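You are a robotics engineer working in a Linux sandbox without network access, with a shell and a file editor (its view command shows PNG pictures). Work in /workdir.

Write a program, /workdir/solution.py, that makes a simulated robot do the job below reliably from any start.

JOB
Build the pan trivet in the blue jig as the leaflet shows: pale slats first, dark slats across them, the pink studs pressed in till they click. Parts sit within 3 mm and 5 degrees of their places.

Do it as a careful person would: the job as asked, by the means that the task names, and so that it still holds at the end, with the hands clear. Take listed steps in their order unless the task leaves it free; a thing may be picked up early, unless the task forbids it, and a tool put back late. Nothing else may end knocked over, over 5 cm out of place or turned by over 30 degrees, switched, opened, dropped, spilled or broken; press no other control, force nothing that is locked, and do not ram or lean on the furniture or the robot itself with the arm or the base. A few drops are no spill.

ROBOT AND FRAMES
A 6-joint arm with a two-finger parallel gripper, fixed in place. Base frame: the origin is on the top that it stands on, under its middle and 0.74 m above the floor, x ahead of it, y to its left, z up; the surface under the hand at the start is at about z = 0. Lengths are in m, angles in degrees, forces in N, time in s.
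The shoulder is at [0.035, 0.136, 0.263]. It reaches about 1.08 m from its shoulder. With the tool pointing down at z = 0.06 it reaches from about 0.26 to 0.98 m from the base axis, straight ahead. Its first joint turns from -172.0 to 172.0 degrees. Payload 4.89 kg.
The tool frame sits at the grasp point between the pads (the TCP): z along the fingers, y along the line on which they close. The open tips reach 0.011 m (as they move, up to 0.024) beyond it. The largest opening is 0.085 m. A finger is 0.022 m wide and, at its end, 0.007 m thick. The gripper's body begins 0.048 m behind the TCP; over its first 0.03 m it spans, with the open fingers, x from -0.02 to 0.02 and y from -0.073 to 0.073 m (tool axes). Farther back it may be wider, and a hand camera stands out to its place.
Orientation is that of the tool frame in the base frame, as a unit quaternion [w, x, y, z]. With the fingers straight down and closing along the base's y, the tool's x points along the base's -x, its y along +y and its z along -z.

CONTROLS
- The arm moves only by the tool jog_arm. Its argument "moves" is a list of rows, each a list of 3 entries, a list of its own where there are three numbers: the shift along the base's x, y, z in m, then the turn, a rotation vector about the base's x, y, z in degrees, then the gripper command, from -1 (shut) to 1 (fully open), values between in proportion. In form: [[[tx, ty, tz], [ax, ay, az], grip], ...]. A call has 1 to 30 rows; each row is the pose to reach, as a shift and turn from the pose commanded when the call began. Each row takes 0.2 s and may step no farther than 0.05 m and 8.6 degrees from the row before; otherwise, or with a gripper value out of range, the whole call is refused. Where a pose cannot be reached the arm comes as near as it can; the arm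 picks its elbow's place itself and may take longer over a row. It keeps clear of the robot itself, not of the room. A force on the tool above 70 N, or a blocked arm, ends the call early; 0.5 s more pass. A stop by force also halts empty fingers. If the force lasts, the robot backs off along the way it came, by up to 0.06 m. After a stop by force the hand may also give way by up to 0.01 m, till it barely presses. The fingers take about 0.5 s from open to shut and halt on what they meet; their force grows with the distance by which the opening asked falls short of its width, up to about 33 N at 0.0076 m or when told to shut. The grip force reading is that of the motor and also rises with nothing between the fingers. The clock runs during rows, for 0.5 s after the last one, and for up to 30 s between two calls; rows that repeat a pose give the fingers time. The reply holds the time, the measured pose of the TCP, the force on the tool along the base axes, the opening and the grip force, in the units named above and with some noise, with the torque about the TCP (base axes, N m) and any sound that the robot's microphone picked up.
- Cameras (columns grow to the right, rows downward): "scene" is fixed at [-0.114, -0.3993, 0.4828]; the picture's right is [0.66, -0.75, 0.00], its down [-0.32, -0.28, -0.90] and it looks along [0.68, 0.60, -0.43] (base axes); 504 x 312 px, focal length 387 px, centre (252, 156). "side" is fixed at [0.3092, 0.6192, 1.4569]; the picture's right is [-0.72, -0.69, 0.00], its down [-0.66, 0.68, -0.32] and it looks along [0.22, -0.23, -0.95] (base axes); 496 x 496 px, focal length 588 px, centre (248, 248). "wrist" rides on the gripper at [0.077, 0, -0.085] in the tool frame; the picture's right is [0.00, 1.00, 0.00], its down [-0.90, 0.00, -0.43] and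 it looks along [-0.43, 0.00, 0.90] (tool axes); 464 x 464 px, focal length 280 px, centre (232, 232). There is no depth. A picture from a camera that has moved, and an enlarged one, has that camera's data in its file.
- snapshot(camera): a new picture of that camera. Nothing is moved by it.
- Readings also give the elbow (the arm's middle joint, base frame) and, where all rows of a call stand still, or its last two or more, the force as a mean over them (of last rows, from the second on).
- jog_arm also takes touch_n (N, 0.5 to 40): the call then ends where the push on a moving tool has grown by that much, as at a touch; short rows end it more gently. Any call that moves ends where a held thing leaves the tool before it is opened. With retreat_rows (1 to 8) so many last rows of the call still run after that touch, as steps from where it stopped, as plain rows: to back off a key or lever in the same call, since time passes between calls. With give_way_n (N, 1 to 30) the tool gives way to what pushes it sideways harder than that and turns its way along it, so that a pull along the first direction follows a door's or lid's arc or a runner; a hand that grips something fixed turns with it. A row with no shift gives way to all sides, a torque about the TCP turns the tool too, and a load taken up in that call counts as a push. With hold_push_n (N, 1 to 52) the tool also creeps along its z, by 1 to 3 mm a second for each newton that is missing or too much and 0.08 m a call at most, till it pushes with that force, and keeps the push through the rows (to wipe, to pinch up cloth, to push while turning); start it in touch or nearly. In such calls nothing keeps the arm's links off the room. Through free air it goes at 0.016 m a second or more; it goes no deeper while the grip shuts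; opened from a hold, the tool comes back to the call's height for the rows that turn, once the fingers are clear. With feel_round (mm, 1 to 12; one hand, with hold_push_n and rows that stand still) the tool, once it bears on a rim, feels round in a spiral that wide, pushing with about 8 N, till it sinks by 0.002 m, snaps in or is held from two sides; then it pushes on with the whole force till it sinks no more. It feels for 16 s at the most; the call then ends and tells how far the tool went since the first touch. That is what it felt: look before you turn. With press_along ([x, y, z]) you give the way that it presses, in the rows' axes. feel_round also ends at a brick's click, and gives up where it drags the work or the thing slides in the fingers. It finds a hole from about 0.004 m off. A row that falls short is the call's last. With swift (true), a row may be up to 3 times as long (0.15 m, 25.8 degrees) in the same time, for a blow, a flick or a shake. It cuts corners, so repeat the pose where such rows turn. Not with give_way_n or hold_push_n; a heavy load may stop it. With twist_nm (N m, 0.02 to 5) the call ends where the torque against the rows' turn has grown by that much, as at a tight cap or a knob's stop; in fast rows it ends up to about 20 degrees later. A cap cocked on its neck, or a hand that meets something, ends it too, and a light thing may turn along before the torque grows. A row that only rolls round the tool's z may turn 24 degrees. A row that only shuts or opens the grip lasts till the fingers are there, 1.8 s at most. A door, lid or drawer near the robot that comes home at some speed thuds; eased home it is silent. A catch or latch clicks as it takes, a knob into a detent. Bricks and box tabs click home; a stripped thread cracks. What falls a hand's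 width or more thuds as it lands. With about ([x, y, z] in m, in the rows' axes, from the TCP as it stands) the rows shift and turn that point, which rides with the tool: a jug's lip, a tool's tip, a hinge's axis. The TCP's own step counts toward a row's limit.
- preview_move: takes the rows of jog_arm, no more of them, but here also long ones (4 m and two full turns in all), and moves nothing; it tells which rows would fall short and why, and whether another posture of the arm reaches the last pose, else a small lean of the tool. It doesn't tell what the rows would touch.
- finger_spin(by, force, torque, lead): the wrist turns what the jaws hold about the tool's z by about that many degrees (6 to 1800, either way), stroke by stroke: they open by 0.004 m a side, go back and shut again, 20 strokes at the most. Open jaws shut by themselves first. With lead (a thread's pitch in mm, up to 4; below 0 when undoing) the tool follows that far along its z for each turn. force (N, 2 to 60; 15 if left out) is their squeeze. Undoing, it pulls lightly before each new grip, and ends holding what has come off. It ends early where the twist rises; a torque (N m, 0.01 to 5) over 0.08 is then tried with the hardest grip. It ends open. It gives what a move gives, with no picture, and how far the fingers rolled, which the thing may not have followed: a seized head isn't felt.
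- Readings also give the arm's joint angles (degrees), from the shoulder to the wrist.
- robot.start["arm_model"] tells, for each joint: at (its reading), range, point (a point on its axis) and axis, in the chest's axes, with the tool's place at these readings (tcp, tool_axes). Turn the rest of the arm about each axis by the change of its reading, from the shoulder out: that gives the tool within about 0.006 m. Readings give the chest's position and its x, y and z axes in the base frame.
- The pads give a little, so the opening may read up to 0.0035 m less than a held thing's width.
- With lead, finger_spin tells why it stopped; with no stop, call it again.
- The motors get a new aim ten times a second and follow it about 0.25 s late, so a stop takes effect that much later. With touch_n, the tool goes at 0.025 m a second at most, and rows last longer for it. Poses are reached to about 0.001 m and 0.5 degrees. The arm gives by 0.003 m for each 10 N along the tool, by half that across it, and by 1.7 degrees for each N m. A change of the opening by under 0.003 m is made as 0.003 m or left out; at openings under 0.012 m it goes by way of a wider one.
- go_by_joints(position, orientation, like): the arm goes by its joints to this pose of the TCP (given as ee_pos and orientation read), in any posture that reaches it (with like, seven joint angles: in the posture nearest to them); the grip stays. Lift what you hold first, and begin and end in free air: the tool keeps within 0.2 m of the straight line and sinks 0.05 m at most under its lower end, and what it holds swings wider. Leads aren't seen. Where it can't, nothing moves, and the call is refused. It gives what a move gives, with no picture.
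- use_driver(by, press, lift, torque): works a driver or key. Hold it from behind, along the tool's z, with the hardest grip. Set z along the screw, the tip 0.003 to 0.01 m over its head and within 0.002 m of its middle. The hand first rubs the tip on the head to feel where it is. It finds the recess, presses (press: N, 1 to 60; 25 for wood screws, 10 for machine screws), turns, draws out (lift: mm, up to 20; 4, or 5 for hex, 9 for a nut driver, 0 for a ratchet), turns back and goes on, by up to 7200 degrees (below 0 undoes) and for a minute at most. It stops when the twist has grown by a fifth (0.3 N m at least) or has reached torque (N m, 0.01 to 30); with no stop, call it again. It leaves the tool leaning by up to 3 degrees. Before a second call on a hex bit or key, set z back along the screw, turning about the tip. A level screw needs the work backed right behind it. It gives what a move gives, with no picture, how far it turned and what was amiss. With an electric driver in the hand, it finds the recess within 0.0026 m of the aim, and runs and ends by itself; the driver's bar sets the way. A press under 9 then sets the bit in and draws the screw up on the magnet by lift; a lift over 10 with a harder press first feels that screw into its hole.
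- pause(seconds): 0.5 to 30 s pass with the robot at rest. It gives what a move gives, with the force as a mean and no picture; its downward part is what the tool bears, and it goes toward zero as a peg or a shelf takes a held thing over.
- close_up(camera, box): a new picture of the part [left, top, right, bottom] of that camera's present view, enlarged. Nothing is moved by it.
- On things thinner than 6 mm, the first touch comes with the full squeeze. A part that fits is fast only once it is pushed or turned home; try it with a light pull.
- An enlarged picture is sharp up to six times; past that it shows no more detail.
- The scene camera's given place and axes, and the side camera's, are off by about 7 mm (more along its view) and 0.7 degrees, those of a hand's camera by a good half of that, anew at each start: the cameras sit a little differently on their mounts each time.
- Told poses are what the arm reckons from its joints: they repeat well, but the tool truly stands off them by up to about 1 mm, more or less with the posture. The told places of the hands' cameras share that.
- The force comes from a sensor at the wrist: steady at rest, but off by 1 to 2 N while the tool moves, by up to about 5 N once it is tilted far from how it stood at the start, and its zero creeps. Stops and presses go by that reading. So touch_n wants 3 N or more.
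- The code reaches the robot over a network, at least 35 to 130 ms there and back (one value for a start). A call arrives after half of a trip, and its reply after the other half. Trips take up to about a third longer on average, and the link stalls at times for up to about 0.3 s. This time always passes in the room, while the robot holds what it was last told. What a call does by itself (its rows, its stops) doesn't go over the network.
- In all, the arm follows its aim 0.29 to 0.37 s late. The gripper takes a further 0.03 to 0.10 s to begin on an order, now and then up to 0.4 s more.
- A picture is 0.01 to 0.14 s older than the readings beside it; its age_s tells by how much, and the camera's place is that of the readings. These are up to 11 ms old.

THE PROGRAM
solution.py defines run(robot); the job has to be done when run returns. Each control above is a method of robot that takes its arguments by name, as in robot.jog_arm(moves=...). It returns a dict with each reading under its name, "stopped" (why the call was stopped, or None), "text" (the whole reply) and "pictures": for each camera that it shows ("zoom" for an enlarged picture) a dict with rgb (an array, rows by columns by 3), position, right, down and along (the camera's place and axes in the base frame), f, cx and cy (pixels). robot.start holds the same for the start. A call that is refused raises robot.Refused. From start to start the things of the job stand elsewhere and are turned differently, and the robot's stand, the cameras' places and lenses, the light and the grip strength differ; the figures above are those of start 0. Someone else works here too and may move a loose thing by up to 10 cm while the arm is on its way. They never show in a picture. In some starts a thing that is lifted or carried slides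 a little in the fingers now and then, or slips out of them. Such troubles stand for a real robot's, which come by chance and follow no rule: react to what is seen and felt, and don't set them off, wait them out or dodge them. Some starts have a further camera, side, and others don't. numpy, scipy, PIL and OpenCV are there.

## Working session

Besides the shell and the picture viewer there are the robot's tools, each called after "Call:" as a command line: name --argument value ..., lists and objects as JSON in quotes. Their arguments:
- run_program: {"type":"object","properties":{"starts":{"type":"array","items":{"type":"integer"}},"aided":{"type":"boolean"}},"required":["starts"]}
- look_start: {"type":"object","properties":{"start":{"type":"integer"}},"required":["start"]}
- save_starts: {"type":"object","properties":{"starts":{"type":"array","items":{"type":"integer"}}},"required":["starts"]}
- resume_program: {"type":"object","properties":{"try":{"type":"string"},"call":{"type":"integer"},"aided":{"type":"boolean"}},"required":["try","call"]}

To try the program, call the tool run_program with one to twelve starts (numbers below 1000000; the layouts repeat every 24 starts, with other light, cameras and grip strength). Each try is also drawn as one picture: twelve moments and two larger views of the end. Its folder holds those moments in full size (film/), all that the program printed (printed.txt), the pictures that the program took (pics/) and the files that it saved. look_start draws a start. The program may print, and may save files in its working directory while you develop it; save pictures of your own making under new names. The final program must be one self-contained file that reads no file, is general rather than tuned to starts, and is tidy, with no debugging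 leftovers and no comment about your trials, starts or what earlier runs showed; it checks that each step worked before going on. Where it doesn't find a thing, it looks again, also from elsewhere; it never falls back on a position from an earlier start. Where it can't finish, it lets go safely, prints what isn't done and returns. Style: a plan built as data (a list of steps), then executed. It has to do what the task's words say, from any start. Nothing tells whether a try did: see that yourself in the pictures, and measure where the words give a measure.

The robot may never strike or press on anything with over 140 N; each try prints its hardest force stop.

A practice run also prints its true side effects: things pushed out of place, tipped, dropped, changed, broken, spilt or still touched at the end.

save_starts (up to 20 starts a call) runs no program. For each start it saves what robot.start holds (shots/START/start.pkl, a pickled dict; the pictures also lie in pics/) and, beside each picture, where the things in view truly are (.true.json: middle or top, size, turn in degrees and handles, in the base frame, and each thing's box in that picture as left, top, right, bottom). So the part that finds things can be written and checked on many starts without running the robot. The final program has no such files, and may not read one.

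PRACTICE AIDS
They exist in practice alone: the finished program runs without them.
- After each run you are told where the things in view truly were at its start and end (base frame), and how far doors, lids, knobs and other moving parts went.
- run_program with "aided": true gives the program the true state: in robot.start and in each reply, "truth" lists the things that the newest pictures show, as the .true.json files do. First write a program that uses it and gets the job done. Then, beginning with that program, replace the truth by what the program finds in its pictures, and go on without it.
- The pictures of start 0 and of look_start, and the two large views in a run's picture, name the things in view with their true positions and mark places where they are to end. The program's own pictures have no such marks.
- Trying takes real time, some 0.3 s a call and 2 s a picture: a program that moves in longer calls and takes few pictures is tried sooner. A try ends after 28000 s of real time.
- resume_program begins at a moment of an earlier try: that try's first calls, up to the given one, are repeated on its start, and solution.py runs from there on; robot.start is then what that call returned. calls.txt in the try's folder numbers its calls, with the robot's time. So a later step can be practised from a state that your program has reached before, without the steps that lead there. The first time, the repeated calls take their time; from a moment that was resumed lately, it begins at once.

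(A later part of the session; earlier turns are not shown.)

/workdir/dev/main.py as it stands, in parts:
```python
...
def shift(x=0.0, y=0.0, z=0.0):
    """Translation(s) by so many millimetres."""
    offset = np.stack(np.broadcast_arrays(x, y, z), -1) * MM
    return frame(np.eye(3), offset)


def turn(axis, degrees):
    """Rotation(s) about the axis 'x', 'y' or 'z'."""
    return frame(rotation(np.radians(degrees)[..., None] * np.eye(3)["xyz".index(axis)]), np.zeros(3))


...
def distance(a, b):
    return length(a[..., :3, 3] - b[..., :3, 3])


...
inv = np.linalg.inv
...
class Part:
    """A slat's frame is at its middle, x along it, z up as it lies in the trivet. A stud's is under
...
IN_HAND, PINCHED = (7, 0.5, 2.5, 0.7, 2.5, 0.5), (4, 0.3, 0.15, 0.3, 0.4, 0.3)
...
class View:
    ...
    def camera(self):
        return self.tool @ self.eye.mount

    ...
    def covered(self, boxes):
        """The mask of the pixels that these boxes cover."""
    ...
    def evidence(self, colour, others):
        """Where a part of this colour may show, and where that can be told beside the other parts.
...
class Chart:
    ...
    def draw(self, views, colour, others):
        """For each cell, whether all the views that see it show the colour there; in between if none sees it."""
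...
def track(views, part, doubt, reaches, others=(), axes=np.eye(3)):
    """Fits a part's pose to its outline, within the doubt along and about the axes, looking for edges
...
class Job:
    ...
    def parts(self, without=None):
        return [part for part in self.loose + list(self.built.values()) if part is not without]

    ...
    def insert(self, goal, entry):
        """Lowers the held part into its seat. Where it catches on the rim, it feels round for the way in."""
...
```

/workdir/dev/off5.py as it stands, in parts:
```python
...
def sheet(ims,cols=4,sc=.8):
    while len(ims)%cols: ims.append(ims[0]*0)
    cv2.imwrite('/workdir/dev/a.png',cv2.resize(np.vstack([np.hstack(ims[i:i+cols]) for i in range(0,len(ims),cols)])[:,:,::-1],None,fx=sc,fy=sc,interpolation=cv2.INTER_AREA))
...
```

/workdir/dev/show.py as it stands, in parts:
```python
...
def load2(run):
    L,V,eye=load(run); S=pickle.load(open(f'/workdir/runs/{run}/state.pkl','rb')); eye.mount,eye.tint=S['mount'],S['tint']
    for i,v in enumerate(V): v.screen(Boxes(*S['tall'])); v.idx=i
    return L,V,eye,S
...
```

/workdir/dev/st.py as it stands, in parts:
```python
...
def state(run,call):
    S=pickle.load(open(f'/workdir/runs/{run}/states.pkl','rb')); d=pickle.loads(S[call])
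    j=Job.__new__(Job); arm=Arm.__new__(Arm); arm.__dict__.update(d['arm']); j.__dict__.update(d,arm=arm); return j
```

```bash
cd /workdir; sed -n 330,620p dev/src/f_job.py
```

```text
        arm = self.arm
        for looks in range(4):
            pick = self.choose(part, grasps(part), goals, goal_costs, above)
            if pick is None:
                return None
            arm.opening = pick.opening
            if looks and self.faces(pick.tool):
                break
            self.travel(pick.tool @ WAY_IN)
            view = self.picture(part.pose[:3, 3], 60) if part.is_stud else self.picture()
            pose, share = track([view], part, RESTING if part.sure else ANYHOW, (14, 7, 4, 2 + 2 * part.is_stud), self.parts(part))
            if share < 0.62:
                self.failed.append(part.pose)
                part.sure = False
                raise Trouble("the part is not where it was")
            part.pose = pose
        else:
            raise Trouble("the part does not stay where it is seen")
        if not arm.straight(pick.tool @ shift(z=-35)):
            arm.straight(pick.tool, 0.004, touch_n=5)
        grasp, arrived = pick.grasp @ inv(pick.tool) @ arm.pose, distance(arm.pose, pick.tool) < 2.5 * MM
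        if arrived:
            arm.grip(0)
        if not (arrived and 6 < arm.width < 25):
            self.failed.append(pick.tool)
            part.sure = False
            arm.grip(pick.opening)
            arm.straight(pick.tool @ WAY_IN, 0.02)
            raise Trouble("the fingers did not close on the part" if arrived else "the fingers met something")
        self.loose.remove(part)
        self.held, self.grasp = part, grasp
        arm.follow(np.concatenate([moved(pick.tool, WAY_UP)[None], line(moved(pick.tool, WAY_UP), pick.tool @ WAY_IN, 0.015)]))
        self.check_hold()
        return pick.goal

    def look_in_hand(self):
        """Measures how the held part sits between the fingers.

        The pads hide a stud's width, so its distance along the line of sight is taken to be as it was."""
        part = self.held
        view = self.picture((self.arm.pose @ inv(self.grasp))[:3, 3], 45) if part.is_stud else self.picture()
        part.pose = view.tool @ inv(self.grasp)
        doubt, reaches, axes = IN_HAND, (30, 15, 6, 3, 2), view.tool
        if part.is_stud:
            doubt, reaches, axes = PINCHED, (40, 20, 13), view.tool @ turn("y", -36.0)
        pose, share = track([view], part, doubt, reaches, self.parts(), axes[:3, :3])
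        if share < 0.5:
            raise Trouble("the part in the hand does not look as it should")
        self.grasp = inv(pose) @ view.tool

    def let_go(self):
        """Opens the fingers where the held part is and draws them back; returns the part."""
        arm, part, self.held = self.arm, self.held, None
        part.pose = arm.pose @ inv(self.grasp)
        arm.grip(arm.width + 9)
        arm.straight(arm.aimed() @ WAY_IN, 0.02)
        return part

    def free_spots(self, part, rest):
        """Poses in which a part may rest on a bare piece of the table, with a cost for each."""
        x, y, spin = grid(np.arange(-400, 401, 40), np.arange(-220, 61, 40), np.arange(0, 360, 30))
        spots = self.jig @ shift(x, y) @ turn("z", spin) @ rest
        things = self.obstacles(without=part) + STAND.grown(110)
        gaps = part.body().at(spots).gap(Boxes(things.frames[1:], things.halves[1:]), cap=0.07)
        costs = 8 * distance(spots, part.pose) + 6 * distance(spots, self.jig) - 80 * (gaps - 0.07)
        good = sorted(np.nonzero(gaps > 0.02)[0], key=costs.__getitem__)
        return spots[good], costs[good]

    def put_down(self, goal, measure):
        """Leaves the held part on the table, if asked after a look at how it sits in the hand."""
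        arm = self.arm
        self.travel(moved(goal @ self.grasp, 0.04 * UP))
        if measure:
            self.look_in_hand()
        arm.straight(moved(goal @ self.grasp, 0.015 * UP), 0.02)
        arm.straight(moved(goal @ self.grasp, -3 * MM * UP), 0.0015, touch_n=3)
        self.check_hold()
        part = self.let_go()
        part.sure = measure
        self.loose.append(part)

    def set_aside(self, part, grasps):
        """Moves a part, as it lies, to a bare spot; tells whether there was a way."""
        spots, costs = self.free_spots(part, max(part.rests(), key=lambda rest: rest[2, :3] @ part.pose[2, :3]))
        apart = np.nonzero(distance(spots, part.pose) > 0.04)[0][:100]
        goal = self.take(part, grasps, spots[apart], costs[apart], 2) if len(apart) else None
        if goal is not None:
            self.put_down(goal, measure=False)
        return goal is not None

    def restage(self, part):
        """Moves a part to a bare spot, resting so that it can be taken from there for its seat.

        A slat that lies on a wrong side is first stood on its end: then any of its sides can be gripped.
        A stud that stands on its head is let go a little over the table, which leaves room for the fingers.
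        What has no room to be turned is moved as it lies."""
        standing = not part.is_stud and max(abs(part.pose[2, 0]), part.pose[2, 2]) < 0.7
        spots, costs = self.free_spots(part, shift(z=part.size / 2) @ turn("y", -90.0) if standing else part.rests()[0])
        grasps = slat_grasps(part, [0], [-45, 45], [14]) if standing else fitting_grasps(part.at(spots[0]))
        wanted = grasps.poses[np.abs(lean_of(spots[:1] @ grasps.poses) - 45 * (standing or part.is_stud)) < 12]
        others = self.obstacles(without=part)
        handy = [i for i, spot in enumerate(spots[:200])
                 if ((clearance(spot @ wanted, hand_boxes(30), others) > MM) & (strain(spot @ wanted) == 0)).mean() > 0.4][:60]
        goals = moved(spots[handy], 8 * MM * UP * (part.is_stud and part.pose[2, 2] < -0.5))
        goal = self.take(part, carrying_grasps, goals, costs[handy], 2) if handy else None
        if goal is None:
            return self.set_aside(part, carrying_grasps)
        self.put_down(goal, measure=standing)
        return True

    def empty_hand(self):
        """Lifts the hand clear of the table, and puts down what it holds."""
        arm = self.arm
        if arm.pose[2, 3] < 0.1:
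            arm.rise(30)
        if self.held and arm.width < 5:
            self.held = None
        if self.held:
            self.held.pose = arm.pose @ inv(self.grasp)
            options = [self.free_spots(self.held, rest) for rest in self.held.rests()]
            spots, costs = (np.concatenate([option[k][:500] for option in options]) for k in (0, 1))
            tools = spots @ self.grasp
            costs = costs + self.cost_at(tools, self.obstacles(), 2) + effort(arm.pose, tools) + lean_of(tools) / 10
            if not np.isfinite(costs).any():
                raise Trouble("there is no spot to put the part down")
            self.put_down(spots[costs.argmin()], measure=False)

    def fetch(self, seat, goals, above):
        """Takes the handiest loose part for a seat and returns the one of the goals that it is to go to.

        If the part turns out to lie in the seat already, it stays there and None is returned."""
        parts = [part for part in self.loose if part.kind == seat.kind]

        def failures(part):
            return sum(distance(part.pose, bad) < 0.035 for bad in self.failed)

        for part in sorted(parts, key=lambda p: distance(p.pose, goals[0]) - 5 * p.pose[2, 3] + 0.2 * failures(p)):
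            part.sure = part.sure and not failures(part)
            for _ in range(5):
                self.examine(part)
                if self.adopt(part, [seat], above + 2):
                    return None
                goal = self.take(part, fitting_grasps, goals, 0.0, above)
                if goal is not None:
                    return goal
                if not self.restage(part):
                    break
        raise Trouble("no part for it can be taken" if parts else "no part for it is in sight")

    # ---- building

    def stand_over(self, top):
        """Brings the shut fingers, pointing down, over a level top; returns their pose for touching it."""
        self.arm.opening = 0
        tools = top @ turn("z", np.arange(0, 360, 90.0)) @ FINGERS_BACK
        tool = tools[(effort(self.arm.pose, tools) + self.cost_at(tools, self.obstacles(), 25)).argmin()]
        self.travel(moved(tool, 0.03 * UP))
        return tool

    def touch_top(self, tool, force):
        """Comes down till the fingertips press with this force; returns how far above the pose they stop (mm)."""
        self.arm.straight(moved(tool, 0.013 * UP), 0.02)
        self.arm.straight(moved(tool, -0.008 * UP), 0.0012, touch_n=force)
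        return (self.arm.pose[2, 3] - tool[2, 3]) / MM

    def insert(self, goal, entry):
        """Lowers the held part into its seat. Where it catches on the rim, it feels round for the way in."""
        arm = self.arm

        def entered():
            self.check_hold()
            return (arm.pose[2, 3] - tool[2, 3]) / MM < entry.entered

        self.travel(moved(goal @ self.grasp, (entry.free + 10) * MM * UP))
        for spiral in (2, 3, 5):
            self.look_in_hand()
            tool = goal @ self.grasp
            arm.straight(moved(tool, entry.free * MM * UP), 0.01)
            self.check_hold()
            arm.straight(moved(tool, entry.lowest * MM * UP), entry.step * MM, touch_n=entry.force)
            if not entered():
                arm.follow(arm.aimed()[None], hold_push_n=9, feel_round=spiral, press_along=(-UP).tolist())
            if entered():
                return
            arm.rise(entry.free + 5, 0.01)
        raise Trouble("the part does not find its way into the seat")

    def lay_slat(self, seat):
        """Puts a slat into its seat, presses it down, and feels that it lies at the trivet's height.

        A slat that is laid again may bring studs with it, so the parts are then listed anew."""
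        home, dark = seat.pose(self.jig), seat.colour == "dark"
        if seat not in self.built:
            goal = self.fetch(seat, home @ turn("z", np.array([0.0, 180.0])), 11 if dark else 0)
            if goal is not None:
                self.insert(goal, ENTRIES[seat.colour])
                self.built[seat] = self.let_go()
        slat = self.built[seat]
        slat.pose = home
        height = self.touch_top(self.stand_over(home @ shift(0 if dark else PITCH / 2, 0, SLAT_HEIGHT / 2)), 15)
        self.arm.rise(45)
        if abs(height) > 2.2:
            self.unbuild(seat)
            raise Trouble(f"the slat's top is {height:.1f} mm off the trivet's height")
        if self.arm.clicks:
            self.done -= {LISTED, CLEARED}

    def unbuild(self, seat):
        """Counts the part in a seat as loose again, and returns it. The studs in a slat will have to be found anew."""
        part = self.built.pop(seat)
        part.sure = False
        self.loose.append(part)
        gone = {other for other in self.built if (seat.colour, other.colour) == ("dark", "pink") and other.x == seat.x}
        self.built = {other: self.built[other] for other in self.built if other not in gone}
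        self.done -= gone | {seat}
        return part

    def dig_out(self, stud):
        """Sets aside a stud that lies on the jig, lifting out the dark slats beside it if they are in the way."""
        while not any(self.set_aside(stud, grasps) for grasps in (carrying_grasps, lambda s: lane_grasps(s, self.jig))):
            x = place(inv(self.jig), stud.pose[:3, 3])[0] / MM
            beside = [seat for seat in self.built if seat.colour == "dark" and abs(seat.x - x) < PITCH]
            if not beside:
                raise Trouble("a stud on the jig cannot be reached")
            slat = self.unbuild(min(beside, key=lambda seat: abs(seat.x - x)))
            slat.sure, stud.sure = True, False
            if not self.set_aside(slat, fitting_grasps):
                raise Trouble("the slat beside a fallen stud cannot be lifted out")
            self.examine(stud)

    def clear_jig(self):
        """Sorts out the loose studs on the jig: those that stand in a hole stay, the others are taken off."""
        studs = [part for part in self.loose if part.is_stud
                 and (np.abs(place(inv(self.jig), part.pose[:3, 3])[:2]) < np.array(PLATE[:2]) / 2 * MM).all()]
        for stud in studs:
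            self.examine(stud)
        for stud in [stud for stud in studs if not self.adopt(stud, self.seats, 7)]:
            self.dig_out(stud)

    def press_in_stud(self, seat):
        """Sets a stud into its hole and presses it till it clicks.

        One that was found in its hole may be home already: then it bears the full push at the right height."""
        arm, hole, clicks, found = self.arm, seat.pose(self.jig), self.arm.clicks, seat in self.built
        if not found:
            goal = self.fetch(seat, hole @ turn("z", np.arange(0, 360, 15.0)), 7)
            if goal is not None:
                self.insert(goal, ENTRIES[seat.colour])
                self.built[seat] = self.let_go()
        stud = self.built[seat]
        stud.pose = hole
        tool = self.stand_over(hole @ shift(z=HEAD_HEIGHT))
        view = self.picture(hole[:3, 3], 50)
        pose, share = track([view], stud.at(moved(hole, MM * UP)), (2, 2, 2, 5, 5, 5), (30, 14, 7, 5), self.parts(stud))
        if share < 0.6 or not lies_in(stud.at(pose), hole, 7):
            self.unbuild(seat)
            raise Trouble("the stud does not stand in its hole")
        height = self.touch_top(tool, 4)
        rest, pushed = arm.reply["force"][2], 0
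        while arm.clicks == clicks and arm.reply["force"][2] - rest < 52 and pushed < 27:
            arm.rise(-3, 0.0015)
            pushed += 3
        arm.rise(45 + pushed)
        if arm.clicks == clicks and not (found and abs(height) < 2.2):
            raise Trouble("no click was heard")

    def inspect(self):
        """Looks at the trivet from above and makes sure that each part lies in its place."""
        self.arm.opening = FULL_OPENING
        views = [self.picture() for facing in (0, 90) if self.go_and_see(self.jig[:3, 3], 290, heading(self.jig) + facing)]
        amiss = []
        for seat, part in self.built.items():
            pose, share = track(views, part, np.array(RESTING) / 3, (4, 2, 2), self.parts(part))
            if share < 0.45 or not lies_in(part.at(pose), seat.pose(self.jig), 2):
                amiss.append(seat)
        for seat in amiss:
            if seat in self.built:
                self.unbuild(seat)
        if amiss:
            raise Trouble("not in place: " + ", ".join(map(str, amiss)))

    def withdraw(self):
        """Leaves the hand empty and well above the work. What cannot be put aside is set down where it is."""
        arm = self.arm
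        try:
            self.empty_hand()
        except Trouble:
            if self.held:
                arm.straight(moved(arm.aimed(), -arm.pose[2, 3] * UP), 0.004, touch_n=4)
                self.let_go()
        arm.rise(max(120 - arm.pose[2, 3] / MM, 0))
```

```bash
cd /workdir; grep -n "MESS\|TROUBLE\|^STEP" runs/028_start11/trace.txt | sed -n 1,140p | cut -c1-150 | tail -110
```

```text
1:STEP find the jig t0 real0 call 0
2:STEP map the table t4 real3 call 3
3:STEP find the loose parts t51 real32 call 30
5:STEP clear the jig of stray studs t51 real49 call 30
6:STEP lay the long pale slat at (0, 0) t51 real49 call 30
16:STEP lay the long pale slat at (0, 40) t98 real77 call 46
27:STEP lay the long pale slat at (0, -40) t142 real110 call 66
37:STEP lay the short pale slat at (0, 80) t174 real134 call 82
47:STEP lay the short pale slat at (0, -80) t206 real156 call 98
57:STEP check the pale slats t238 real179 call 114
58:STEP lay the long dark slat at (0, 0) t244 real183 call 118
68:STEP lay the long dark slat at (40, 0) t274 real208 call 134
78:STEP lay the long dark slat at (-40, 0) t309 real231 call 151
97:STEP lay the short dark slat at (80, 0) t368 real276 call 182
108:STEP lay the short dark slat at (-80, 0) t401 real306 call 199
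119:STEP check the dark slats t440 real340 call 216
120:STEP press in the stud at (0, 60) t447 real345 call 220
144:STEP press in the stud at (40, 60) t516 real407 call 256
158:STEP mess 0 t558 real444 call 279
166:   MESS 60 -20 True
168:STEP find the loose parts t581 real464 call 290
170:STEP clear the jig of stray studs t601 real478 call 301
173:TROUBLE the part is not where it was call 305
174:STEP find the loose parts t610 real485 call 305
176:STEP clear the jig of stray studs t630 real497 call 316
184:TROUBLE the part is not where it was call 322
185:STEP find the loose parts t643 real507 call 322
187:STEP clear the jig of stray studs t662 real518 call 333
208:TROUBLE a stud on the jig cannot be reached call 356
209:STEP find the loose parts t704 real549 call 356
211:STEP clear the jig of stray studs t725 real562 call 367
220:TROUBLE a stud on the jig cannot be reached call 375
221:STEP find the loose parts t741 real575 call 375
223:STEP clear the jig of stray studs t761 real587 call 385
232:TROUBLE a stud on the jig cannot be reached call 393
233:STEP find the loose parts t777 real599 call 393
235:STEP clear the jig of stray studs t793 real609 call 403
241:TROUBLE a stud on the jig cannot be reached call 407
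242:STEP find the loose parts t801 real616 call 407
244:STEP clear the jig of stray studs t816 real627 call 417
250:TROUBLE a stud on the jig cannot be reached call 421
251:STEP find the loose parts t824 real633 call 421
253:STEP clear the jig of stray studs t840 real644 call 431
259:TROUBLE a stud on the jig cannot be reached call 435
260:STEP find the loose parts t848 real651 call 435
262:STEP clear the jig of stray studs t865 real662 call 446
268:TROUBLE a stud on the jig cannot be reached call 450
269:STEP find the loose parts t872 real668 call 450
271:STEP clear the jig of stray studs t892 real681 call 461
277:TROUBLE a stud on the jig cannot be reached call 465
278:STEP find the loose parts t902 real689 call 465
280:STEP clear the jig of stray studs t924 real702 call 476
286:TROUBLE a stud on the jig cannot be reached call 480
287:STEP find the loose parts t934 real710 call 480
289:STEP clear the jig of stray studs t954 real721 call 491
295:TROUBLE a stud on the jig cannot be reached call 495
296:STEP find the loose parts t964 real729 call 495
298:STEP lay the long dark slat at (40, 0) t980 real740 call 505
301:STEP find the loose parts t1002 real755 call 514
303:STEP lay the short dark slat at (80, 0) t1020 real766 call 525
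314:STEP find the loose parts t1065 real799 call 546
316:STEP press in the stud at (40, 60) t1081 real809 call 556
319:STEP press in the stud at (-40, 60) t1104 real834 call 569
329:TROUBLE the part in the hand does not look as it should call 581
330:STEP find the loose parts t1126 real851 call 581
334:STEP press in the stud at (-40, 60) t1148 real867 call 597
349:STEP mess 1 t1191 real898 call 621
354:   MESS -20 60 False
355:STEP find the loose parts t1196 real904 call 625
357:STEP press in the stud at (0, -60) t1218 real916 call 636
371:STEP mess 2 t1264 real951 call 659
376:   MESS -100 20 False
377:STEP find the loose parts t1269 real957 call 663
379:STEP press in the stud at (40, -60) t1290 real969 call 674
409:STEP mess 3 t1372 real1035 call 713
412:TROUBLE the part is not where it was call 717
413:STEP find the loose parts t1378 real1040 call 717
415:STEP mess 3 t1398 real1052 call 728
418:TROUBLE the part is not where it was call 732
419:STEP find the loose parts t1408 real1058 call 732
421:STEP press in the stud at (-40, -60) t1428 real1071 call 743
424:TROUBLE the part is not where it was call 747
425:STEP find the loose parts t1438 real1076 call 747
427:STEP press in the stud at (-40, -60) t1457 real1087 call 758
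430:TROUBLE the part is not where it was call 762
431:STEP find the loose parts t1466 real1094 call 762
433:STEP press in the stud at (-40, -60) t1481 real1103 call 772
440:TROUBLE no part for it can be taken call 776
441:STEP find the loose parts t1490 real1110 call 776
443:STEP press in the stud at (-40, -60) t1511 real1122 call 787
446:TROUBLE the part is not where it was call 791
447:STEP find the loose parts t1521 real1128 call 791
449:STEP press in the stud at (-40, -60) t1540 real1139 call 802
452:TROUBLE the part is not where it was call 806
453:STEP find the loose parts t1550 real1144 call 806
455:STEP press in the stud at (-40, -60) t1564 real1154 call 816
462:TROUBLE no part for it can be taken call 820
463:STEP find the loose parts t1572 real1160 call 820
465:STEP press in the stud at (-40, -60) t1587 real1170 call 830
472:TROUBLE no part for it can be taken call 834
473:STEP find the loose parts t1594 real1176 call 834
475:STEP press in the stud at (-40, -60) t1614 real1186 call 844
478:TROUBLE the part is not where it was call 848
479:STEP find the loose parts t1623 real1192 call 848
481:STEP check the trivet t1641 real1202 call 858
```

```bash
cd /workdir; sed -n 158,260p runs/028_start11/trace.txt | cut -c1-220
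```

```text
STEP mess 0 t558 real444 call 279
    track 54 settle_stud<examine_stud<examine pink 0 d [-0.1  0.   0.  -0.  -0.1 -0. ] q1.00 at [-264.3  -73.8    7.4]
    examined 54 ('pink', 0) [-264.3  -73.8    7.4  -32.7  -85.7  -32.7] z [ 1. -0. -0.] True True
    choose pink open 30 lean 7/7 camup 0.1 tip [-2.4  2.3  4.4] t1.8
    track 55 take<carry_out<run pink 0 d [-0.2  0.1  0.   0.1 -0.  -0. ] q1.00 at [-264.3  -73.8    7.2]
    choose pink open 30 lean 8/7 camup 0.1 tip [-2.4  2.3  4.4] t1.6
    t571 take<carry_out<run err [ 0.6 -0.4 -0.5] F [ 0.  -0.3  1.7] w30.0  
    t572 grip<take<carry_out err [0.1 0.  0. ] F [0.4 1.  3.9] w18.7  
   MESS 60 -20 True
    t579 grip<let_go<carry_out err [0.  0.1 0. ] F [-0.3  0.6  0.5] w27.2  
STEP find the loose parts t581 real464 call 290
    parts [56, 57, 58, 59, 60] pi0(-342,-84,7)0 pi0(296,-160,7)0 pi0(260,-100,17)0 pi0(58,-19,27)0
STEP clear the jig of stray studs t601 real478 call 301
    track 61 settle_stud<examine_stud<examine pink 0 d [ 0.  -0.  -0.   0.  -0.  -0.8] q1.00 at [ 57.2 -17.1  28. ]
    examined 62 ('pink', 0) [ 57.2 -17.1  28.  127.4 127.2  -0. ] z [-0. -0. -1.] True False
TROUBLE the part is not where it was call 305
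STEP find the loose parts t610 real485 call 305
    parts [63, 64, 65, 66, 67] pi0(296,-160,7)0 pi0(-341,-84,7)0 pi0(260,-100,17)0 pi0(57,-18,27)0
STEP clear the jig of stray studs t630 real497 call 316
    track 68 settle_stud<examine_stud<examine pink 0 d [ 0.  -0.  -0.   0.  -0.  -0.7] q1.00 at [ 57.1 -17.1  28. ]
    track 68 settle_stud<examine_stud<examine pink 0 d [ 0.1 -0.1 -0.6  0.3 -0.   1.1] q0.65 at [ 57.  -17.1  28.6]
    examined 69 ('pink', 0) [  57.2  -17.1   35.1  -60.7 -165.9   -1.9] z [ 0.1 -0.  -1. ] False True
    choose None pink [ 57.2 -17.1  35.1]
    choose None pink [ 57.2 -17.1  35.1]
    choose dark open 30 lean 0/0 camup 0.0 tip [-60.   0.   4.] t0.2
    track 70 take<set_aside<dig_out dark 210 d [ 0.8  0.3 -0.  -0.1 -0.   0.2] q0.59 at [39.7  0.8 23. ]
TROUBLE the part is not where it was call 322
STEP find the loose parts t643 real507 call 322
    parts [71, 72, 73, 74, 75] da210(40,-0,23)0 pi0(296,-159,7)0 pi0(-341,-83,7)0 pi0(260,-100,17)0 pi0(58,-19,27)0 pi0(40,60,39)0
STEP clear the jig of stray studs t662 real518 call 333
    track 76 settle_stud<examine_stud<examine pink 0 d [ 0.  -0.  -0.  -0.  -0.  -0.4] q0.99 at [ 57.1 -17.1  28. ]
    track 76 settle_stud<examine_stud<examine pink 0 d [ 0.  -0.1 -0.3  0.3 -0.1  1.9] q0.57 at [ 57.  -17.1  28.3]
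    examined 77 ('pink', 0) [  57.1  -17.1   35.4  -48.  -171.2   -0.9] z [ 0. -0. -1.] False True
    track 78 settle_stud<examine_stud<examine pink 0 d [ 0.   0.   0.  -0.  -0.  -0.2] q1.00 at [39.3 60.8 34. ]
    track 78 settle_stud<examine_stud<examine pink 0 d [ 0.  -0.   0.7  0.  -0.3 -0.7] q0.87 at [39.3 60.8 43.3]
    examined 79 ('pink', 0) [  39.3   60.8   43.3  124.3 -129.9    0.3] z [ 0. -0. -1.] True True
    choose None pink [ 57.1 -17.1  35.4]
    choose None pink [ 57.1 -17.1  35.4]
    choose dark open 30 lean 0/0 camup 0.0 tip [20.  0.  4.] t0.0
    track 80 take<set_aside<dig_out dark 130 d [ 0.1  0.1  0.1  0.  -0.2  0.2] q0.87 at [79.9  0.1 23.1]
    choose dark open 30 lean 0/0 camup -0.0 tip [20.  0.  4.] t0.0
    t686 take<set_aside<dig_out err [0.7 0.6 0.5] F [-0.2 -0.2  1.1] w30.5  
    t687 grip<take<set_aside err [-0.1  0.   0. ] F [-0.1 -0.9  1. ] w16.0  
    t696 put_down<set_aside<dig_out err [ 0.4 -0.6  3.3] F [-0.3 -0.4  1.7] w16.0 stopped in row 13: the force on the tool changed by as much as was ask 
    t697 grip<let_go<put_down err [0. 0. 0.] F [-0.1 -0.2  1. ] w24.8  
    track 81 settle_stud<examine_stud<examine pink 0 d [-0.  -0.  -0.  -0.   0.  -0.1] q1.00 at [ 56.9 -17.   28. ]
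    track 81 settle_stud<examine_stud<examine pink 0 d [-0.  -0.1 -0.4  0.6 -0.2 -2.7] q0.77 at [ 56.9 -17.   28.5]
    examined 82 ('pink', 0) [  56.9  -17.    28.5   30.3 -176.8    0.2] z [ 0. -0. -1.] True True
    choose None pink [ 56.9 -17.   28.5]
    choose None pink [ 56.9 -17.   28.5]
TROUBLE a stud on the jig cannot be reached call 356
STEP find the loose parts t704 real549 call 356
    parts [83, 84, 85, 86, 87] da210(40,-0,23)0 da130(241,60,11)0 pi0(296,-160,7)0 pi0(260,-101,17)0 pi0(-341,-83,7)0 pi0(58,-19,27)0 pi0(40,60,39)0
STEP clear the jig of stray studs t725 real562 call 367
    track 88 settle_stud<examine_stud<examine pink 0 d [ 0.1 -0.  -0.   0.  -0.   0.8] q1.00 at [ 57. -17.  28.]
    track 88 settle_stud<examine_stud<examine pink 0 d [ 0.  -0.1 -0.7  0.7 -0.2  4.2] q0.76 at [ 57.  -17.   28.8]
    examined 89 ('pink', 0) [  57.   -17.    28.8   22.9 -177.8    0.1] z [ 0. -0. -1.] True True
    track 90 settle_stud<examine_stud<examine pink 0 d [ 0.2  0.   0.  -0.  -0.   1.2] q1.00 at [39.5 60.6 34. ]
    track 90 settle_stud<examine_stud<examine pink 0 d [ 0.  -0.   0.6  0.2 -0.4 -1. ] q0.87 at [39.4 60.6 43.5]
    examined 91 ('pink', 0) [  39.4   60.6   43.5   93.2 -153.6    0.4] z [ 0. -0. -1.] True True
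    choose None pink [ 57.  -17.   28.8]
    choose None pink [ 57.  -17.   28.8]
TROUBLE a stud on the jig cannot be reached call 375
STEP find the loose parts t741 real575 call 375
    parts [92, 93, 94, 95, 96] da210(40,-0,23)0 da130(241,60,11)0 pi0(296,-160,7)0 pi0(-341,-84,7)0 pi0(261,-100,17)0 pi0(57,-19,27)0 pi0(39,60,39)0
STEP clear the jig of stray studs t761 real587 call 385
    track 97 settle_stud<examine_stud<examine pink 0 d [ 0.  -0.1 -0.   0.  -0.  -0.5] q1.00 at [ 57.1 -17.2  28. ]
    track 97 settle_stud<examine_stud<examine pink 0 d [-0.  -0.1 -0.4  0.4 -0.1  7.2] q0.60 at [ 57.1 -17.2  28.4]
    examined 98 ('pink', 0) [  57.2  -17.2   30.5   36.9 -172.7    1.1] z [ 0.1 -0.  -1. ] False True
    track 99 settle_stud<examine_stud<examine pink 0 d [ 0.   0.1  0.  -0.  -0.   0.7] q1.00 at [39.4 60.2 34. ]
    track 99 settle_stud<examine_stud<examine pink 0 d [-0.4 -0.2  0.5 -0.2 -0.   0.5] q1.00 at [39.5 60.2 34.5]
    examined 100 ('pink', 0) [39.5 60.2 34.5  0.  -0.2  7.6] z [ 0. -0.  1.] True True
    choose None pink [ 57.2 -17.2  30.5]
    choose None pink [ 57.2 -17.2  30.5]
TROUBLE a stud on the jig cannot be reached call 393
STEP find the loose parts t777 real599 call 393
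    parts [101, 102, 103, 104, 105] da210(40,-0,23)0 da130(241,60,11)0 pi0(-341,-84,7)0 pi0(295,-159,7)0 pi0(260,-100,17)0 pi0(57,-18,27)0
STEP clear the jig of stray studs t793 real609 call 403
    track 106 settle_stud<examine_stud<examine pink 0 d [-0.1 -0.  -0.   0.   0.  -0.3] q1.00 at [ 57.2 -16.9  28. ]
    track 106 settle_stud<examine_stud<examine pink 0 d [ 0.  -0.2 -0.8  0.9 -0.3 -1.8] q0.79 at [ 57.1 -17.   28.8]
    examined 107 ('pink', 0) [  57.1  -17.    28.8   28.7 -176.8    0.2] z [ 0. -0. -1.] True True
    choose None pink [ 57.1 -17.   28.8]
    choose None pink [ 57.1 -17.   28.8]
TROUBLE a stud on the jig cannot be reached call 407
STEP find the loose parts t801 real616 call 407
    parts [108, 109, 110, 111, 112] da210(40,-0,23)0 da130(241,60,11)0 pi0(-341,-83,7)0 pi0(296,-160,7)0 pi0(260,-100,17)0 pi0(57,-19,27)0
STEP clear the jig of stray studs t816 real627 call 417
    track 113 settle_stud<examine_stud<examine pink 0 d [-0.1 -0.  -0.   0.  -0.   0. ] q1.00 at [ 57.1 -16.9  28. ]
    track 113 settle_stud<examine_stud<examine pink 0 d [ 0.2 -0.2 -0.7  0.7 -0.2 -3.3] q0.66 at [ 57.1 -16.9  28.7]
    examined 114 ('pink', 0) [  57.3  -17.2   29.4  -61.4 -163.6   -3. ] z [ 0.1 -0.  -1. ] False True
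    choose None pink [ 57.3 -17.2  29.4]
    choose None pink [ 57.3 -17.2  29.4]
TROUBLE a stud on the jig cannot be reached call 421
STEP find the loose parts t824 real633 call 421
    parts [115, 116, 117, 118, 119] da210(40,-0,23)0 da130(241,60,11)0 pi0(-341,-83,7)0 pi0(296,-159,7)0 pi0(260,-101,17)0 pi0(57,-19,27)0
STEP clear the jig of stray studs t840 real644 call 431
    track 120 settle_stud<examine_stud<examine pink 0 d [-0.  -0.  -0.   0.   0.   0.7] q1.00 at [ 57.  -17.2  28. ]
    track 120 settle_stud<examine_stud<examine pink 0 d [ 0.  -0.1 -1.2  0.2  0.1  0.4] q0.79 at [ 57.  -17.2  29.2]
    examined 121 ('pink', 0) [  57.   -17.2   29.2  -32.7 -176.8   -0.1] z [ 0. -0. -1.] True True
    choose None pink [ 57.  -17.2  29.2]
    choose None pink [ 57.  -17.2  29.2]
TROUBLE a stud on the jig cannot be reached call 435
STEP find the loose parts t848 real651 call 435
```

```bash
cd /workdir; cat dev/show.py dev/st.py dev/ed.py dev/build.sh; sed -n 316,334p runs/028_start11/trace.txt | cut -c1-220
```

```text
import sys; sys.path.insert(0,'/workdir/dev')
from off1 import *
from off5 import draw,sheet
def load2(run):
    L,V,eye=load(run); S=pickle.load(open(f'/workdir/runs/{run}/state.pkl','rb')); eye.mount,eye.tint=S['mount'],S['tint']
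    for i,v in enumerate(V): v.screen(Boxes(*S['tall'])); v.idx=i
    return L,V,eye,S
def pic(L,V,i,last=True):
    im=L[i]['pic']['rgb'].copy(); F=L[i]['fits']
    if L[i]['tag'].startswith('picture<exam'): F=F[-1:]
    for c,s,P0,P,q,w in F:
        if len(F)<3: draw(V[i],Part(c,s,P0),im,(0,0,255))
        draw(V[i],Part(c,s,P),im)
    cv2.putText(im,f"{i} {L[i]['tag'][8:]} "+(' %.2f'%F[-1][4] if F else ''),(5,20),0,0.55,(255,255,0),1,cv2.LINE_AA); return im
if __name__=='__main__':
    ims=[]
    for a in sys.argv[3:]:
        run,idx=a.split(':'); L,V,eye,S=load2(run)
        ims+=[pic(L,V,int(i)) for i in idx.split(',')]
    sheet(ims,int(sys.argv[1]),float(sys.argv[2]))
import sys,pickle; sys.path.insert(0,'/workdir/dev')
import main as M
from main import *
np.set_printoptions(precision=1,suppress=True,linewidth=200)
def state(run,call):
    S=pickle.load(open(f'/workdir/runs/{run}/states.pkl','rb')); d=pickle.loads(S[call])
    j=Job.__new__(Job); arm=Arm.__new__(Arm); arm.__dict__.update(d['arm']); j.__dict__.update(d,arm=arm); return j
def sub(p,a,b,n=1):
    s=open(p).read(); assert s.count(a)>=1,(p,a); s=s.replace(a,b) if n==0 else s.replace(a,b,n); open(p,'w').write(s)
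def between(p,a,b,new):
    s=open(p).read(); i=s.index(a); j=s.index(b,i+1) if b else len(s); open(p,'w').write(s[:i]+new+s[j:])
A,B,C,D,GR,F,G=['/workdir/dev/src/'+n for n in('a_geom.py','b_arm.py','c_parts.py','d_vision.py','e_grasp.py','f_job.py','g_plan.py')]
#!/bin/bash
cd /workdir/dev; cat src/[a-z]_*.py > main.py
STEP press in the stud at (40, 60) t1081 real809 call 556
    track 171 press_in_stud<carry_out<run pink 0 d [-0.3  0.8 -0.6 -0.  -1.5  0.9] q1.00 at [39.7 60.8 34.4]
    t1089 touch_top<press_in_stud<carry_out err [-0.2 -0.3  8.8] F [ 0.  -0.4  1.3] w0.0 stopped in row 13: the force on the tool changed by as much as was ask 
STEP press in the stud at (-40, 60) t1104 real834 call 569
    track 172 settle_stud<examine_stud<examine pink 0 d [-0.1  0.   0.  -0.  -0.  -0.2] q1.00 at [ 260.  -100.3   12. ]
    track 172 settle_stud<examine_stud<examine pink 0 d [-0.1 -0.1  0.4  0.7  0.3 -0.2] q0.96 at [ 259.8 -100.4   12.4]
    examined 173 ('pink', 0) [ 259.8 -100.4   12.4   -1.1   -0.2 -161.7] z [0. 0. 1.] True True
    choose pink open 30 lean 1/0 camup 0.0 tip [0. 0. 2.] t0.1
    track 174 take<fetch<press_in_stud pink 0 d [ 0.  -0.1 -0.  -0.   0.1 -1.1] q1.00 at [ 259.8 -100.3   12.3]
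    choose pink open 30 lean 1/0 camup 0.0 tip [0. 0. 2.] t0.0
    t1119 take<fetch<press_in_stud err [0.  0.1 0.4] F [0.4 0.  0.7] w30.0  
    t1121 grip<take<fetch err [ 0.   0.  -0.1] F [0.1 0.1 0.7] w14.5  
    track 175 look_in_hand<insert<press_in_stud pink 0 d [-0. -0.  0. -0.  0.  0.] q0.00 at [-40.1  59.8  55.6]
TROUBLE the part in the hand does not look as it should call 581
STEP find the loose parts t1126 real851 call 581
    t1135 put_down<empty_hand<survey err [ 0.2 -0.5  2.9] F [-0.1  0.4  0.9] w14.5 stopped in row 13: the force on the tool changed by as much as was ask 
    t1136 grip<let_go<put_down err [-0.1  0.1  0. ] F [-0.3  0.1  1.1] w23.5  
    parts [176, 177, 178, 179, 180] pi0(57,-18,27)0 pi0(296,-160,7)0 pi0(-341,-84,7)0 pi0(-199,61,7)0
STEP press in the stud at (-40, 60) t1148 real867 call 597
```

```bash
cd /workdir; python3 dev/show.py 4 0.7 028_start11:61,62,70,79,81,82,175,78
```

```text
(no output)
```

View /workdir/dev/a.png

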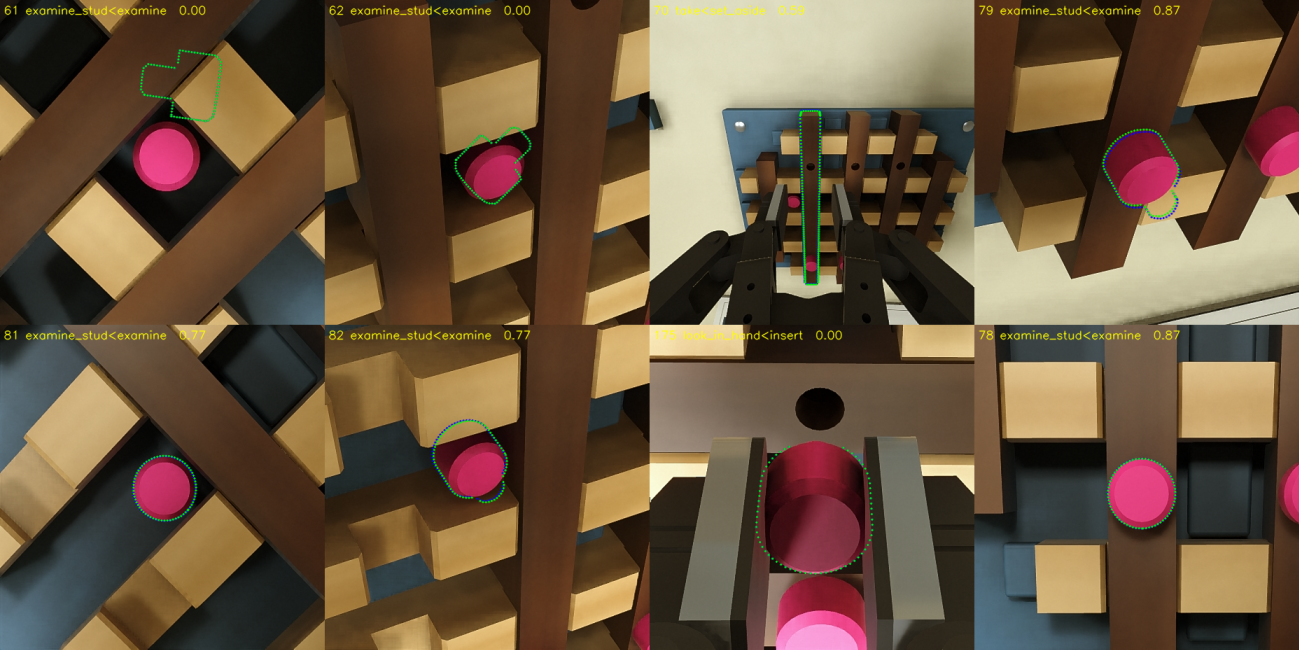

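```bash
cd /workdir; cat > dev/t.py <<'E'
import sys; sys.path.insert(0,'/workdir/dev')
from show import *
from st import state
import main as M
run='028_start11'; L,V,eye,S=load2(run); j=state(run,569)
v=V[175]; v.clear=1-v.covered(v.hand)
c,s,P0,P,q,w=L[175]['fits'][-1]
held=Part(c,s,P0)
others=[p for p in j.parts() if not (p.is_stud and distance(p.pose,j.jig@shift(260,-100,12))<0.02)]
m,cl=v.evidence('pink',others)
im=L[175]['pic']['rgb'].copy()
a=im.copy(); a[m>0]=(255,255,0); b=im.copy(); b[cl<0.99]//=3; draw(v,held,b)
sheet([im,a,b],3,0.9)
ax=(v.tool@turn('y',-36.))[:3,:3]
print(track([v],held,PINCHED,(40,20,13),others,ax)[1],track([v],held,PINCHED,(40,20,13),[],ax)[1])
E
python3 dev/t.py
```

```text
0.0 0.8
```

View /workdir/dev/a.png

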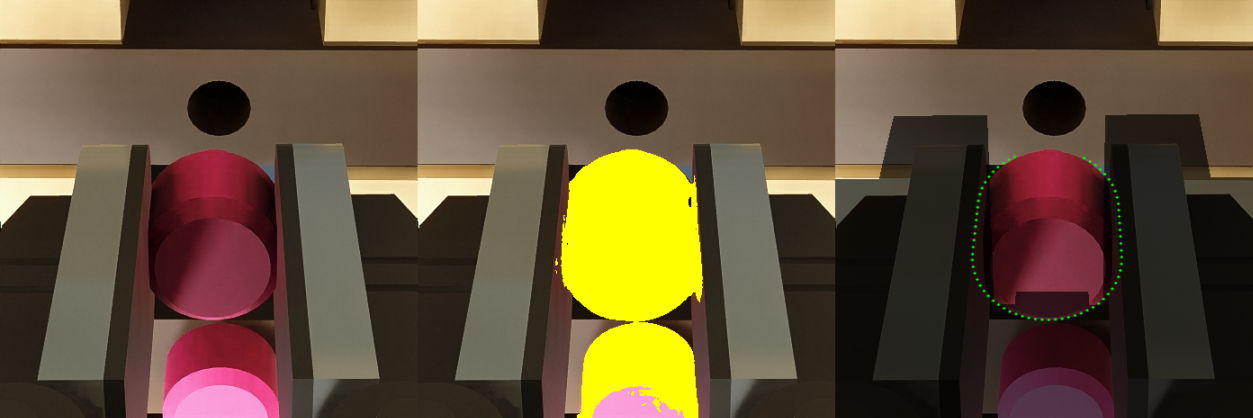

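```bash
cd /workdir; grep -c "does not look as it should" runs/02[4-8]*/trace.txt | grep -v ":0"; cat > dev/t.py <<'E'
import sys,glob,os; sys.path.insert(0,'/workdir/dev')
from show import *
import main as M
np.set_printoptions(precision=2,suppress=True,linewidth=200)
n=0;qs=[]
for d in sorted(glob.glob('/workdir/runs/02[6-8]_*')):
    run=os.path.basename(d)
    if not os.path.exists(d+'/log.pkl'): continue
    L,V,eye,S=load2(run)
    for i,l in enumerate(L):
        if 'look_in_hand' in l['tag'] and l['fits'] and l['fits'][-1][0]=='pink':
            v=V[i]; v.clear=1-v.covered(v.hand); c,s,P0,P,q,w=l['fits'][-1]
            P2,q2=track([v],Part(c,s,P0),PINCHED,(40,20,13),[],(v.tool@turn('y',-36.))[:3,:3]); n+=1; qs.append((q,q2))
            dd=distance(P,P2)*1000
            if dd>0.15 or min(q,q2)<0.7: print(run,i,'q %.2f %.2f'%(q,q2),'d %.2f'%dd,'moved %.2f %.2f'%(distance(P0,P)*1000,distance(P0,P2)*1000))
print(n,np.percentile(qs,[0,10,50],axis=0))
E
python3 dev/t.py
```

```text
runs/028_start11/trace.txt:1
runs/028_start9/trace.txt:2
027_start16 64 q 0.53 0.87 d 0.03 moved 0.84 0.86
027_start20 93 q 0.63 0.63 d 0.00 moved 0.60 0.60
028_start11 175 q 0.00 0.80 d 0.13 moved 0.00 0.13
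028_start9 155 q 0.47 0.97 d 0.01 moved 0.34 0.34
028_start9 164 q 0.00 0.77 d 0.54 moved 0.00 0.54
85 [[0.   0.63]
 [0.76 0.8 ]
 [0.96 0.94]]
```

```bash
cd /workdir; cat > dev/t.py <<'E'
import sys,glob,os; sys.path.insert(0,'/workdir/dev')
from show import *
from st import state
import main as M
np.set_printoptions(precision=2,suppress=True,linewidth=200)
run='028_start11'; L,V,eye,S=load2(run); J=S['jig']
for idx in ([61,62],[78,79],[81,82]):
    print(idx)
    for c,s,P0,P,q,w in L[idx[1]]['fits']:
        a,b=inv(J)@P0,inv(J)@P
        print('  ',w[:14],a[:3,3]*1000,a[:3,2],'->',b[:3,3]*1000,b[:3,2],'%.2f'%q)
print(V[62].focal/190,V[62].camera[:3,2]@J[:3,:3])
E
python3 dev/t.py; grep -n "examined\|TROUBLE\|MESS" runs/028_start9/trace.txt | sed -n '/MESS/,$p' | cut -c1-170
```

```text
[61, 62]
   locate_stud<ex [ 57.26 -17.12  35.06] [ 0.  0. -1.] -> [ 57.18 -17.08  35.2 ] [ 0.03 -0.07 -1.  ] 0.44
   locate_stud<ex [ 57.27 -17.12  26.19] [-0. -0.  1.] -> [ 56.94 -16.73  25.12] [ 0.03 -0.04  1.  ] 0.47
   locate_stud<ex [46.91 -4.02 11.22] [0.87 0.5  0.  ] -> [46.91 -4.02 11.22] [0.87 0.5  0.  ] 0.00
   locate_stud<ex [46.78 -3.78 10.67] [0.79 0.61 0.  ] -> [46.78 -3.78 10.67] [0.79 0.61 0.  ] 0.00
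[78, 79]
   locate_stud<ex [39.26 60.82 48.45] [ 0.  0. -1.] -> [39.32 60.79 43.18] [-0.03  0.02 -1.  ] 0.88
   locate_stud<ex [39.26 60.82 39.92] [-0. -0.  1.] -> [39.41 60.54 34.6 ] [-0.01  0.03  1.  ] 0.78
   locate_stud<ex [35.69 66.62 36.82] [ 0.5  -0.87 -0.  ] -> [36.46 64.91 39.21] [ 0.54 -0.79 -0.27] 0.47
   locate_stud<ex [35.27 66.22 36.89] [ 0.61 -0.79 -0.  ] -> [36.47 64.82 39.23] [ 0.55 -0.79 -0.27] 0.48
   settle_stud<ex [39.31 60.78 44.01] [ 0.  0. -1.] -> [39.3  60.79 43.29] [-0.   -0.01 -1.  ] 0.87
[81, 82]
   locate_stud<ex [ 56.91 -17.02  23.9 ] [-0. -0.  1.] -> [ 56.61 -16.94  19.56] [ 0.04 -0.    1.  ] 0.89
   locate_stud<ex [ 56.91 -17.02  32.87] [ 0.  0. -1.] -> [ 56.92 -16.94  28.68] [-0.01 -0.05 -1.  ] 0.77
   locate_stud<ex [49.4  -7.94 13.47] [0.92 0.38 0.  ] -> [ 53.56 -18.44  24.81] [0.94 0.28 0.19] 0.36
   locate_stud<ex [49.37 -7.93 13.16] [0.87 0.5  0.  ] -> [ 53.64 -18.03  22.21] [ 0.88  0.46 -0.13] 0.19
   settle_stud<ex [ 56.99 -16.98  28.01] [ 0.  0. -1.] -> [ 56.89 -16.99  28.46] [-0.01 -0.   -1.  ] 0.77
6.221052631578948 [-0.24  0.83 -0.51]
152:   MESS 60 -20 True
158:    examined 62 ('pink', 0) [  59.8  -20.3   28.   -62.6 -168.8    0. ] z [ 0. -0. -1.] True False
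159:TROUBLE the part is not where it was call 286
165:    examined 69 ('pink', 0) [  59.9  -20.    38.2   72.4 -162.6    1.4] z [ 0. -0. -1.] False True
169:TROUBLE the part is not where it was call 303
175:    examined 77 ('pink', 0) [  59.8  -20.1   37.2   87.8 -154.7    1.9] z [ 0. -0. -1.] False True
179:TROUBLE the part is not where it was call 320
185:    examined 85 ('pink', 0) [ 59.8 -20.3  37.9 179.6 -10.2   1.5] z [ 0.  0. -1.] False True
189:TROUBLE the part is not where it was call 337
194:    examined 93 ('pink', 0) [  59.9  -20.4   28.   -68.2 -166.6   -0. ] z [ 0. -0. -1.] True False
195:TROUBLE the part is not where it was call 352
201:    examined 100 ('pink', 0) [  59.9  -20.1   38.    90.2 -153.     2.2] z [ 0. -0. -1.] False True
205:TROUBLE the part is not where it was call 369
210:    examined 108 ('pink', 0) [  59.8  -20.    28.   -69.7 -165.9   -0. ] z [ 0.  0. -1.] True False
211:TROUBLE the part is not where it was call 384
217:    examined 115 ('pink', 0) [  59.9  -20.    36.4   93.1 -146.     6.5] z [ 0.1 -0.  -1. ] False True
229:    examined 118 ('pink', 0) [  60.3  -20.3   36.3   24.4 -172.     1.4] z [ 0.1 -0.  -1. ] False True
241:    examined 121 ('pink', 0) [  59.6  -20.3   37.7 -174.9  -39.5   -4.2] z [ 0.  0. -1.] False True
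246:TROUBLE the part is not where it was call 433
252:    examined 130 ('pink', 0) [ 59.8 -20.3  28.7 161.3 -79.5   0.5] z [ 0. -0. -1.] True True
261:    examined 133 ('dark', 210) [   0.5 -180.2   10.8    0.1    0.5 -179.8] z [-0. -0.  1.] True True
276:    examined 142 ('pink', 0) [ 39.7 -60.1  34.2   0.3  -0.1 140.8] z [0. 0. 1.] True True
278:    examined 144 ('dark', 130) [200.4  60.   10.6  -0.3  -0.   90.2] z [-0. -0.  1.] True True
294:    examined 153 ('pink', 0) [-200.9   20.9    7.8   -0.5   -1.3  -41.8] z [ 0. -0.  1.] True True
301:TROUBLE the part in the hand does not look as it should call 540
310:    examined 162 ('pink', 0) [200.4  60.4   8.   -0.6  -1.  -60.7] z [0. 0. 1.] True True
317:TROUBLE the part in the hand does not look as it should call 569
326:    examined 171 ('pink', 0) [200.5  60.8   8.2  -0.7  -1.1 -63.1] z [0. 0. 1.] True True
341:    examined 175 ('pink', 0) [-229.5 -256.7    7.4   33.4  -85.5   33.4] z [ 1. -0. -0.] True True
355:    examined 179 ('pink', 0) [ 271.6 -196.     7.4   97.5  -45.6   97.4] z [ 1. -0. -0.] True True
361:   MESS 20 -60 True
367:    examined 187 ('pink', 0) [  21.1  -60.5   28.   -69.3 -166.1   -0. ] z [ 0.  0. -1.] True False
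368:TROUBLE the part is not where it was call 662
374:    examined 194 ('pink', 0) [  20.7  -60.3   35.6  105.7 -142.8    2.7] z [ 0.1 -0.  -1. ] False True
386:    examined 197 ('pink', 0) [  21.   -60.3   29.6   61.1 -167.6    0.9] z [ 0. -0. -1.] False True
398:    examined 200 ('pink', 0) [  20.9  -60.8   28.   -36.1 -176.3   -0. ] z [ 0. -0. -1.] True True
404:TROUBLE the fingers met something call 713
410:    examined 208 ('pink', 0) [  21.   -60.4   28.2 -123.2 -131.2   -0.1] z [ 0.  0. -1.] True True
420:    examined 211 ('dark', 210) [  -0.6 -180.5   10.9   -0.1   -0.2  180. ] z [-0. -0.  1.] True True
435:    examined 220 ('pink', 0) [  0.1 -60.5  34.1  -0.2  -0.8 -20.6] z [ 0. -0.  1.] True True
438:    examined 222 ('pink', 0) [ -0.8  59.5  34.    0.7  -0.3 132.5] z [ 0. -0.  1.] True True
440:    examined 224 ('dark', 210) [-280.1   60.2   10.6   -0.4    1.1 -150.3] z [ 0. -0.  1.] True True
455:    examined 233 ('pink', 0) [ 40.1  60.5  34.2  -0.3  -0.8 -34.4] z [ 0. -0.  1.] True True
468:    examined 238 ('pink', 0) [ 200.5   19.1   10.   -18.7 -178.6   -0.1] z [ 0. -0. -1.] True True
474:   MESS -100 -20 True
481:    examined 246 ('pink', 0) [ -99.2  -20.3   22.2  -45.  -173.9   -0.2] z [ 0. -0. -1.] True True
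493:    examined 249 ('pink', 0) [ -99.2  -20.5   27.4  129.8 -121.9    3.2] z [ 0. -0. -1.] False True
505:    examined 253 ('dark', 130) [-200.4   60.5   10.9    0.4    0.5   90.2] z [-0.  0.  1.] True True
521:    examined 262 ('pink', 0) [ -80.1 -180.    10.4  166.3  -68.6    0.6] z [ 0.  0. -1.] True True
531:    examined 264 ('pink', 0) [ -80.1 -179.     7.4  127.2   -0.3  127.1] z [ 1.  0. -0.] True True
546:    examined 268 ('pink', 0) [467.4 141.1   7.4 -68.1 -70.1 -68.1] z [ 1.  0. -0.] True True
552:   MESS -20 97 True
559:    examined 275 ('pink', 0) [  9.2 157.4   7.4  -7.6 -89.8  -7.6] z [ 1. -0. -0.] True True
569:    examined 277 ('pink', 0) [-202.4   59.6    7.4   23.3  -87.8   23.3] z [ 1. -0. -0.] True True
```

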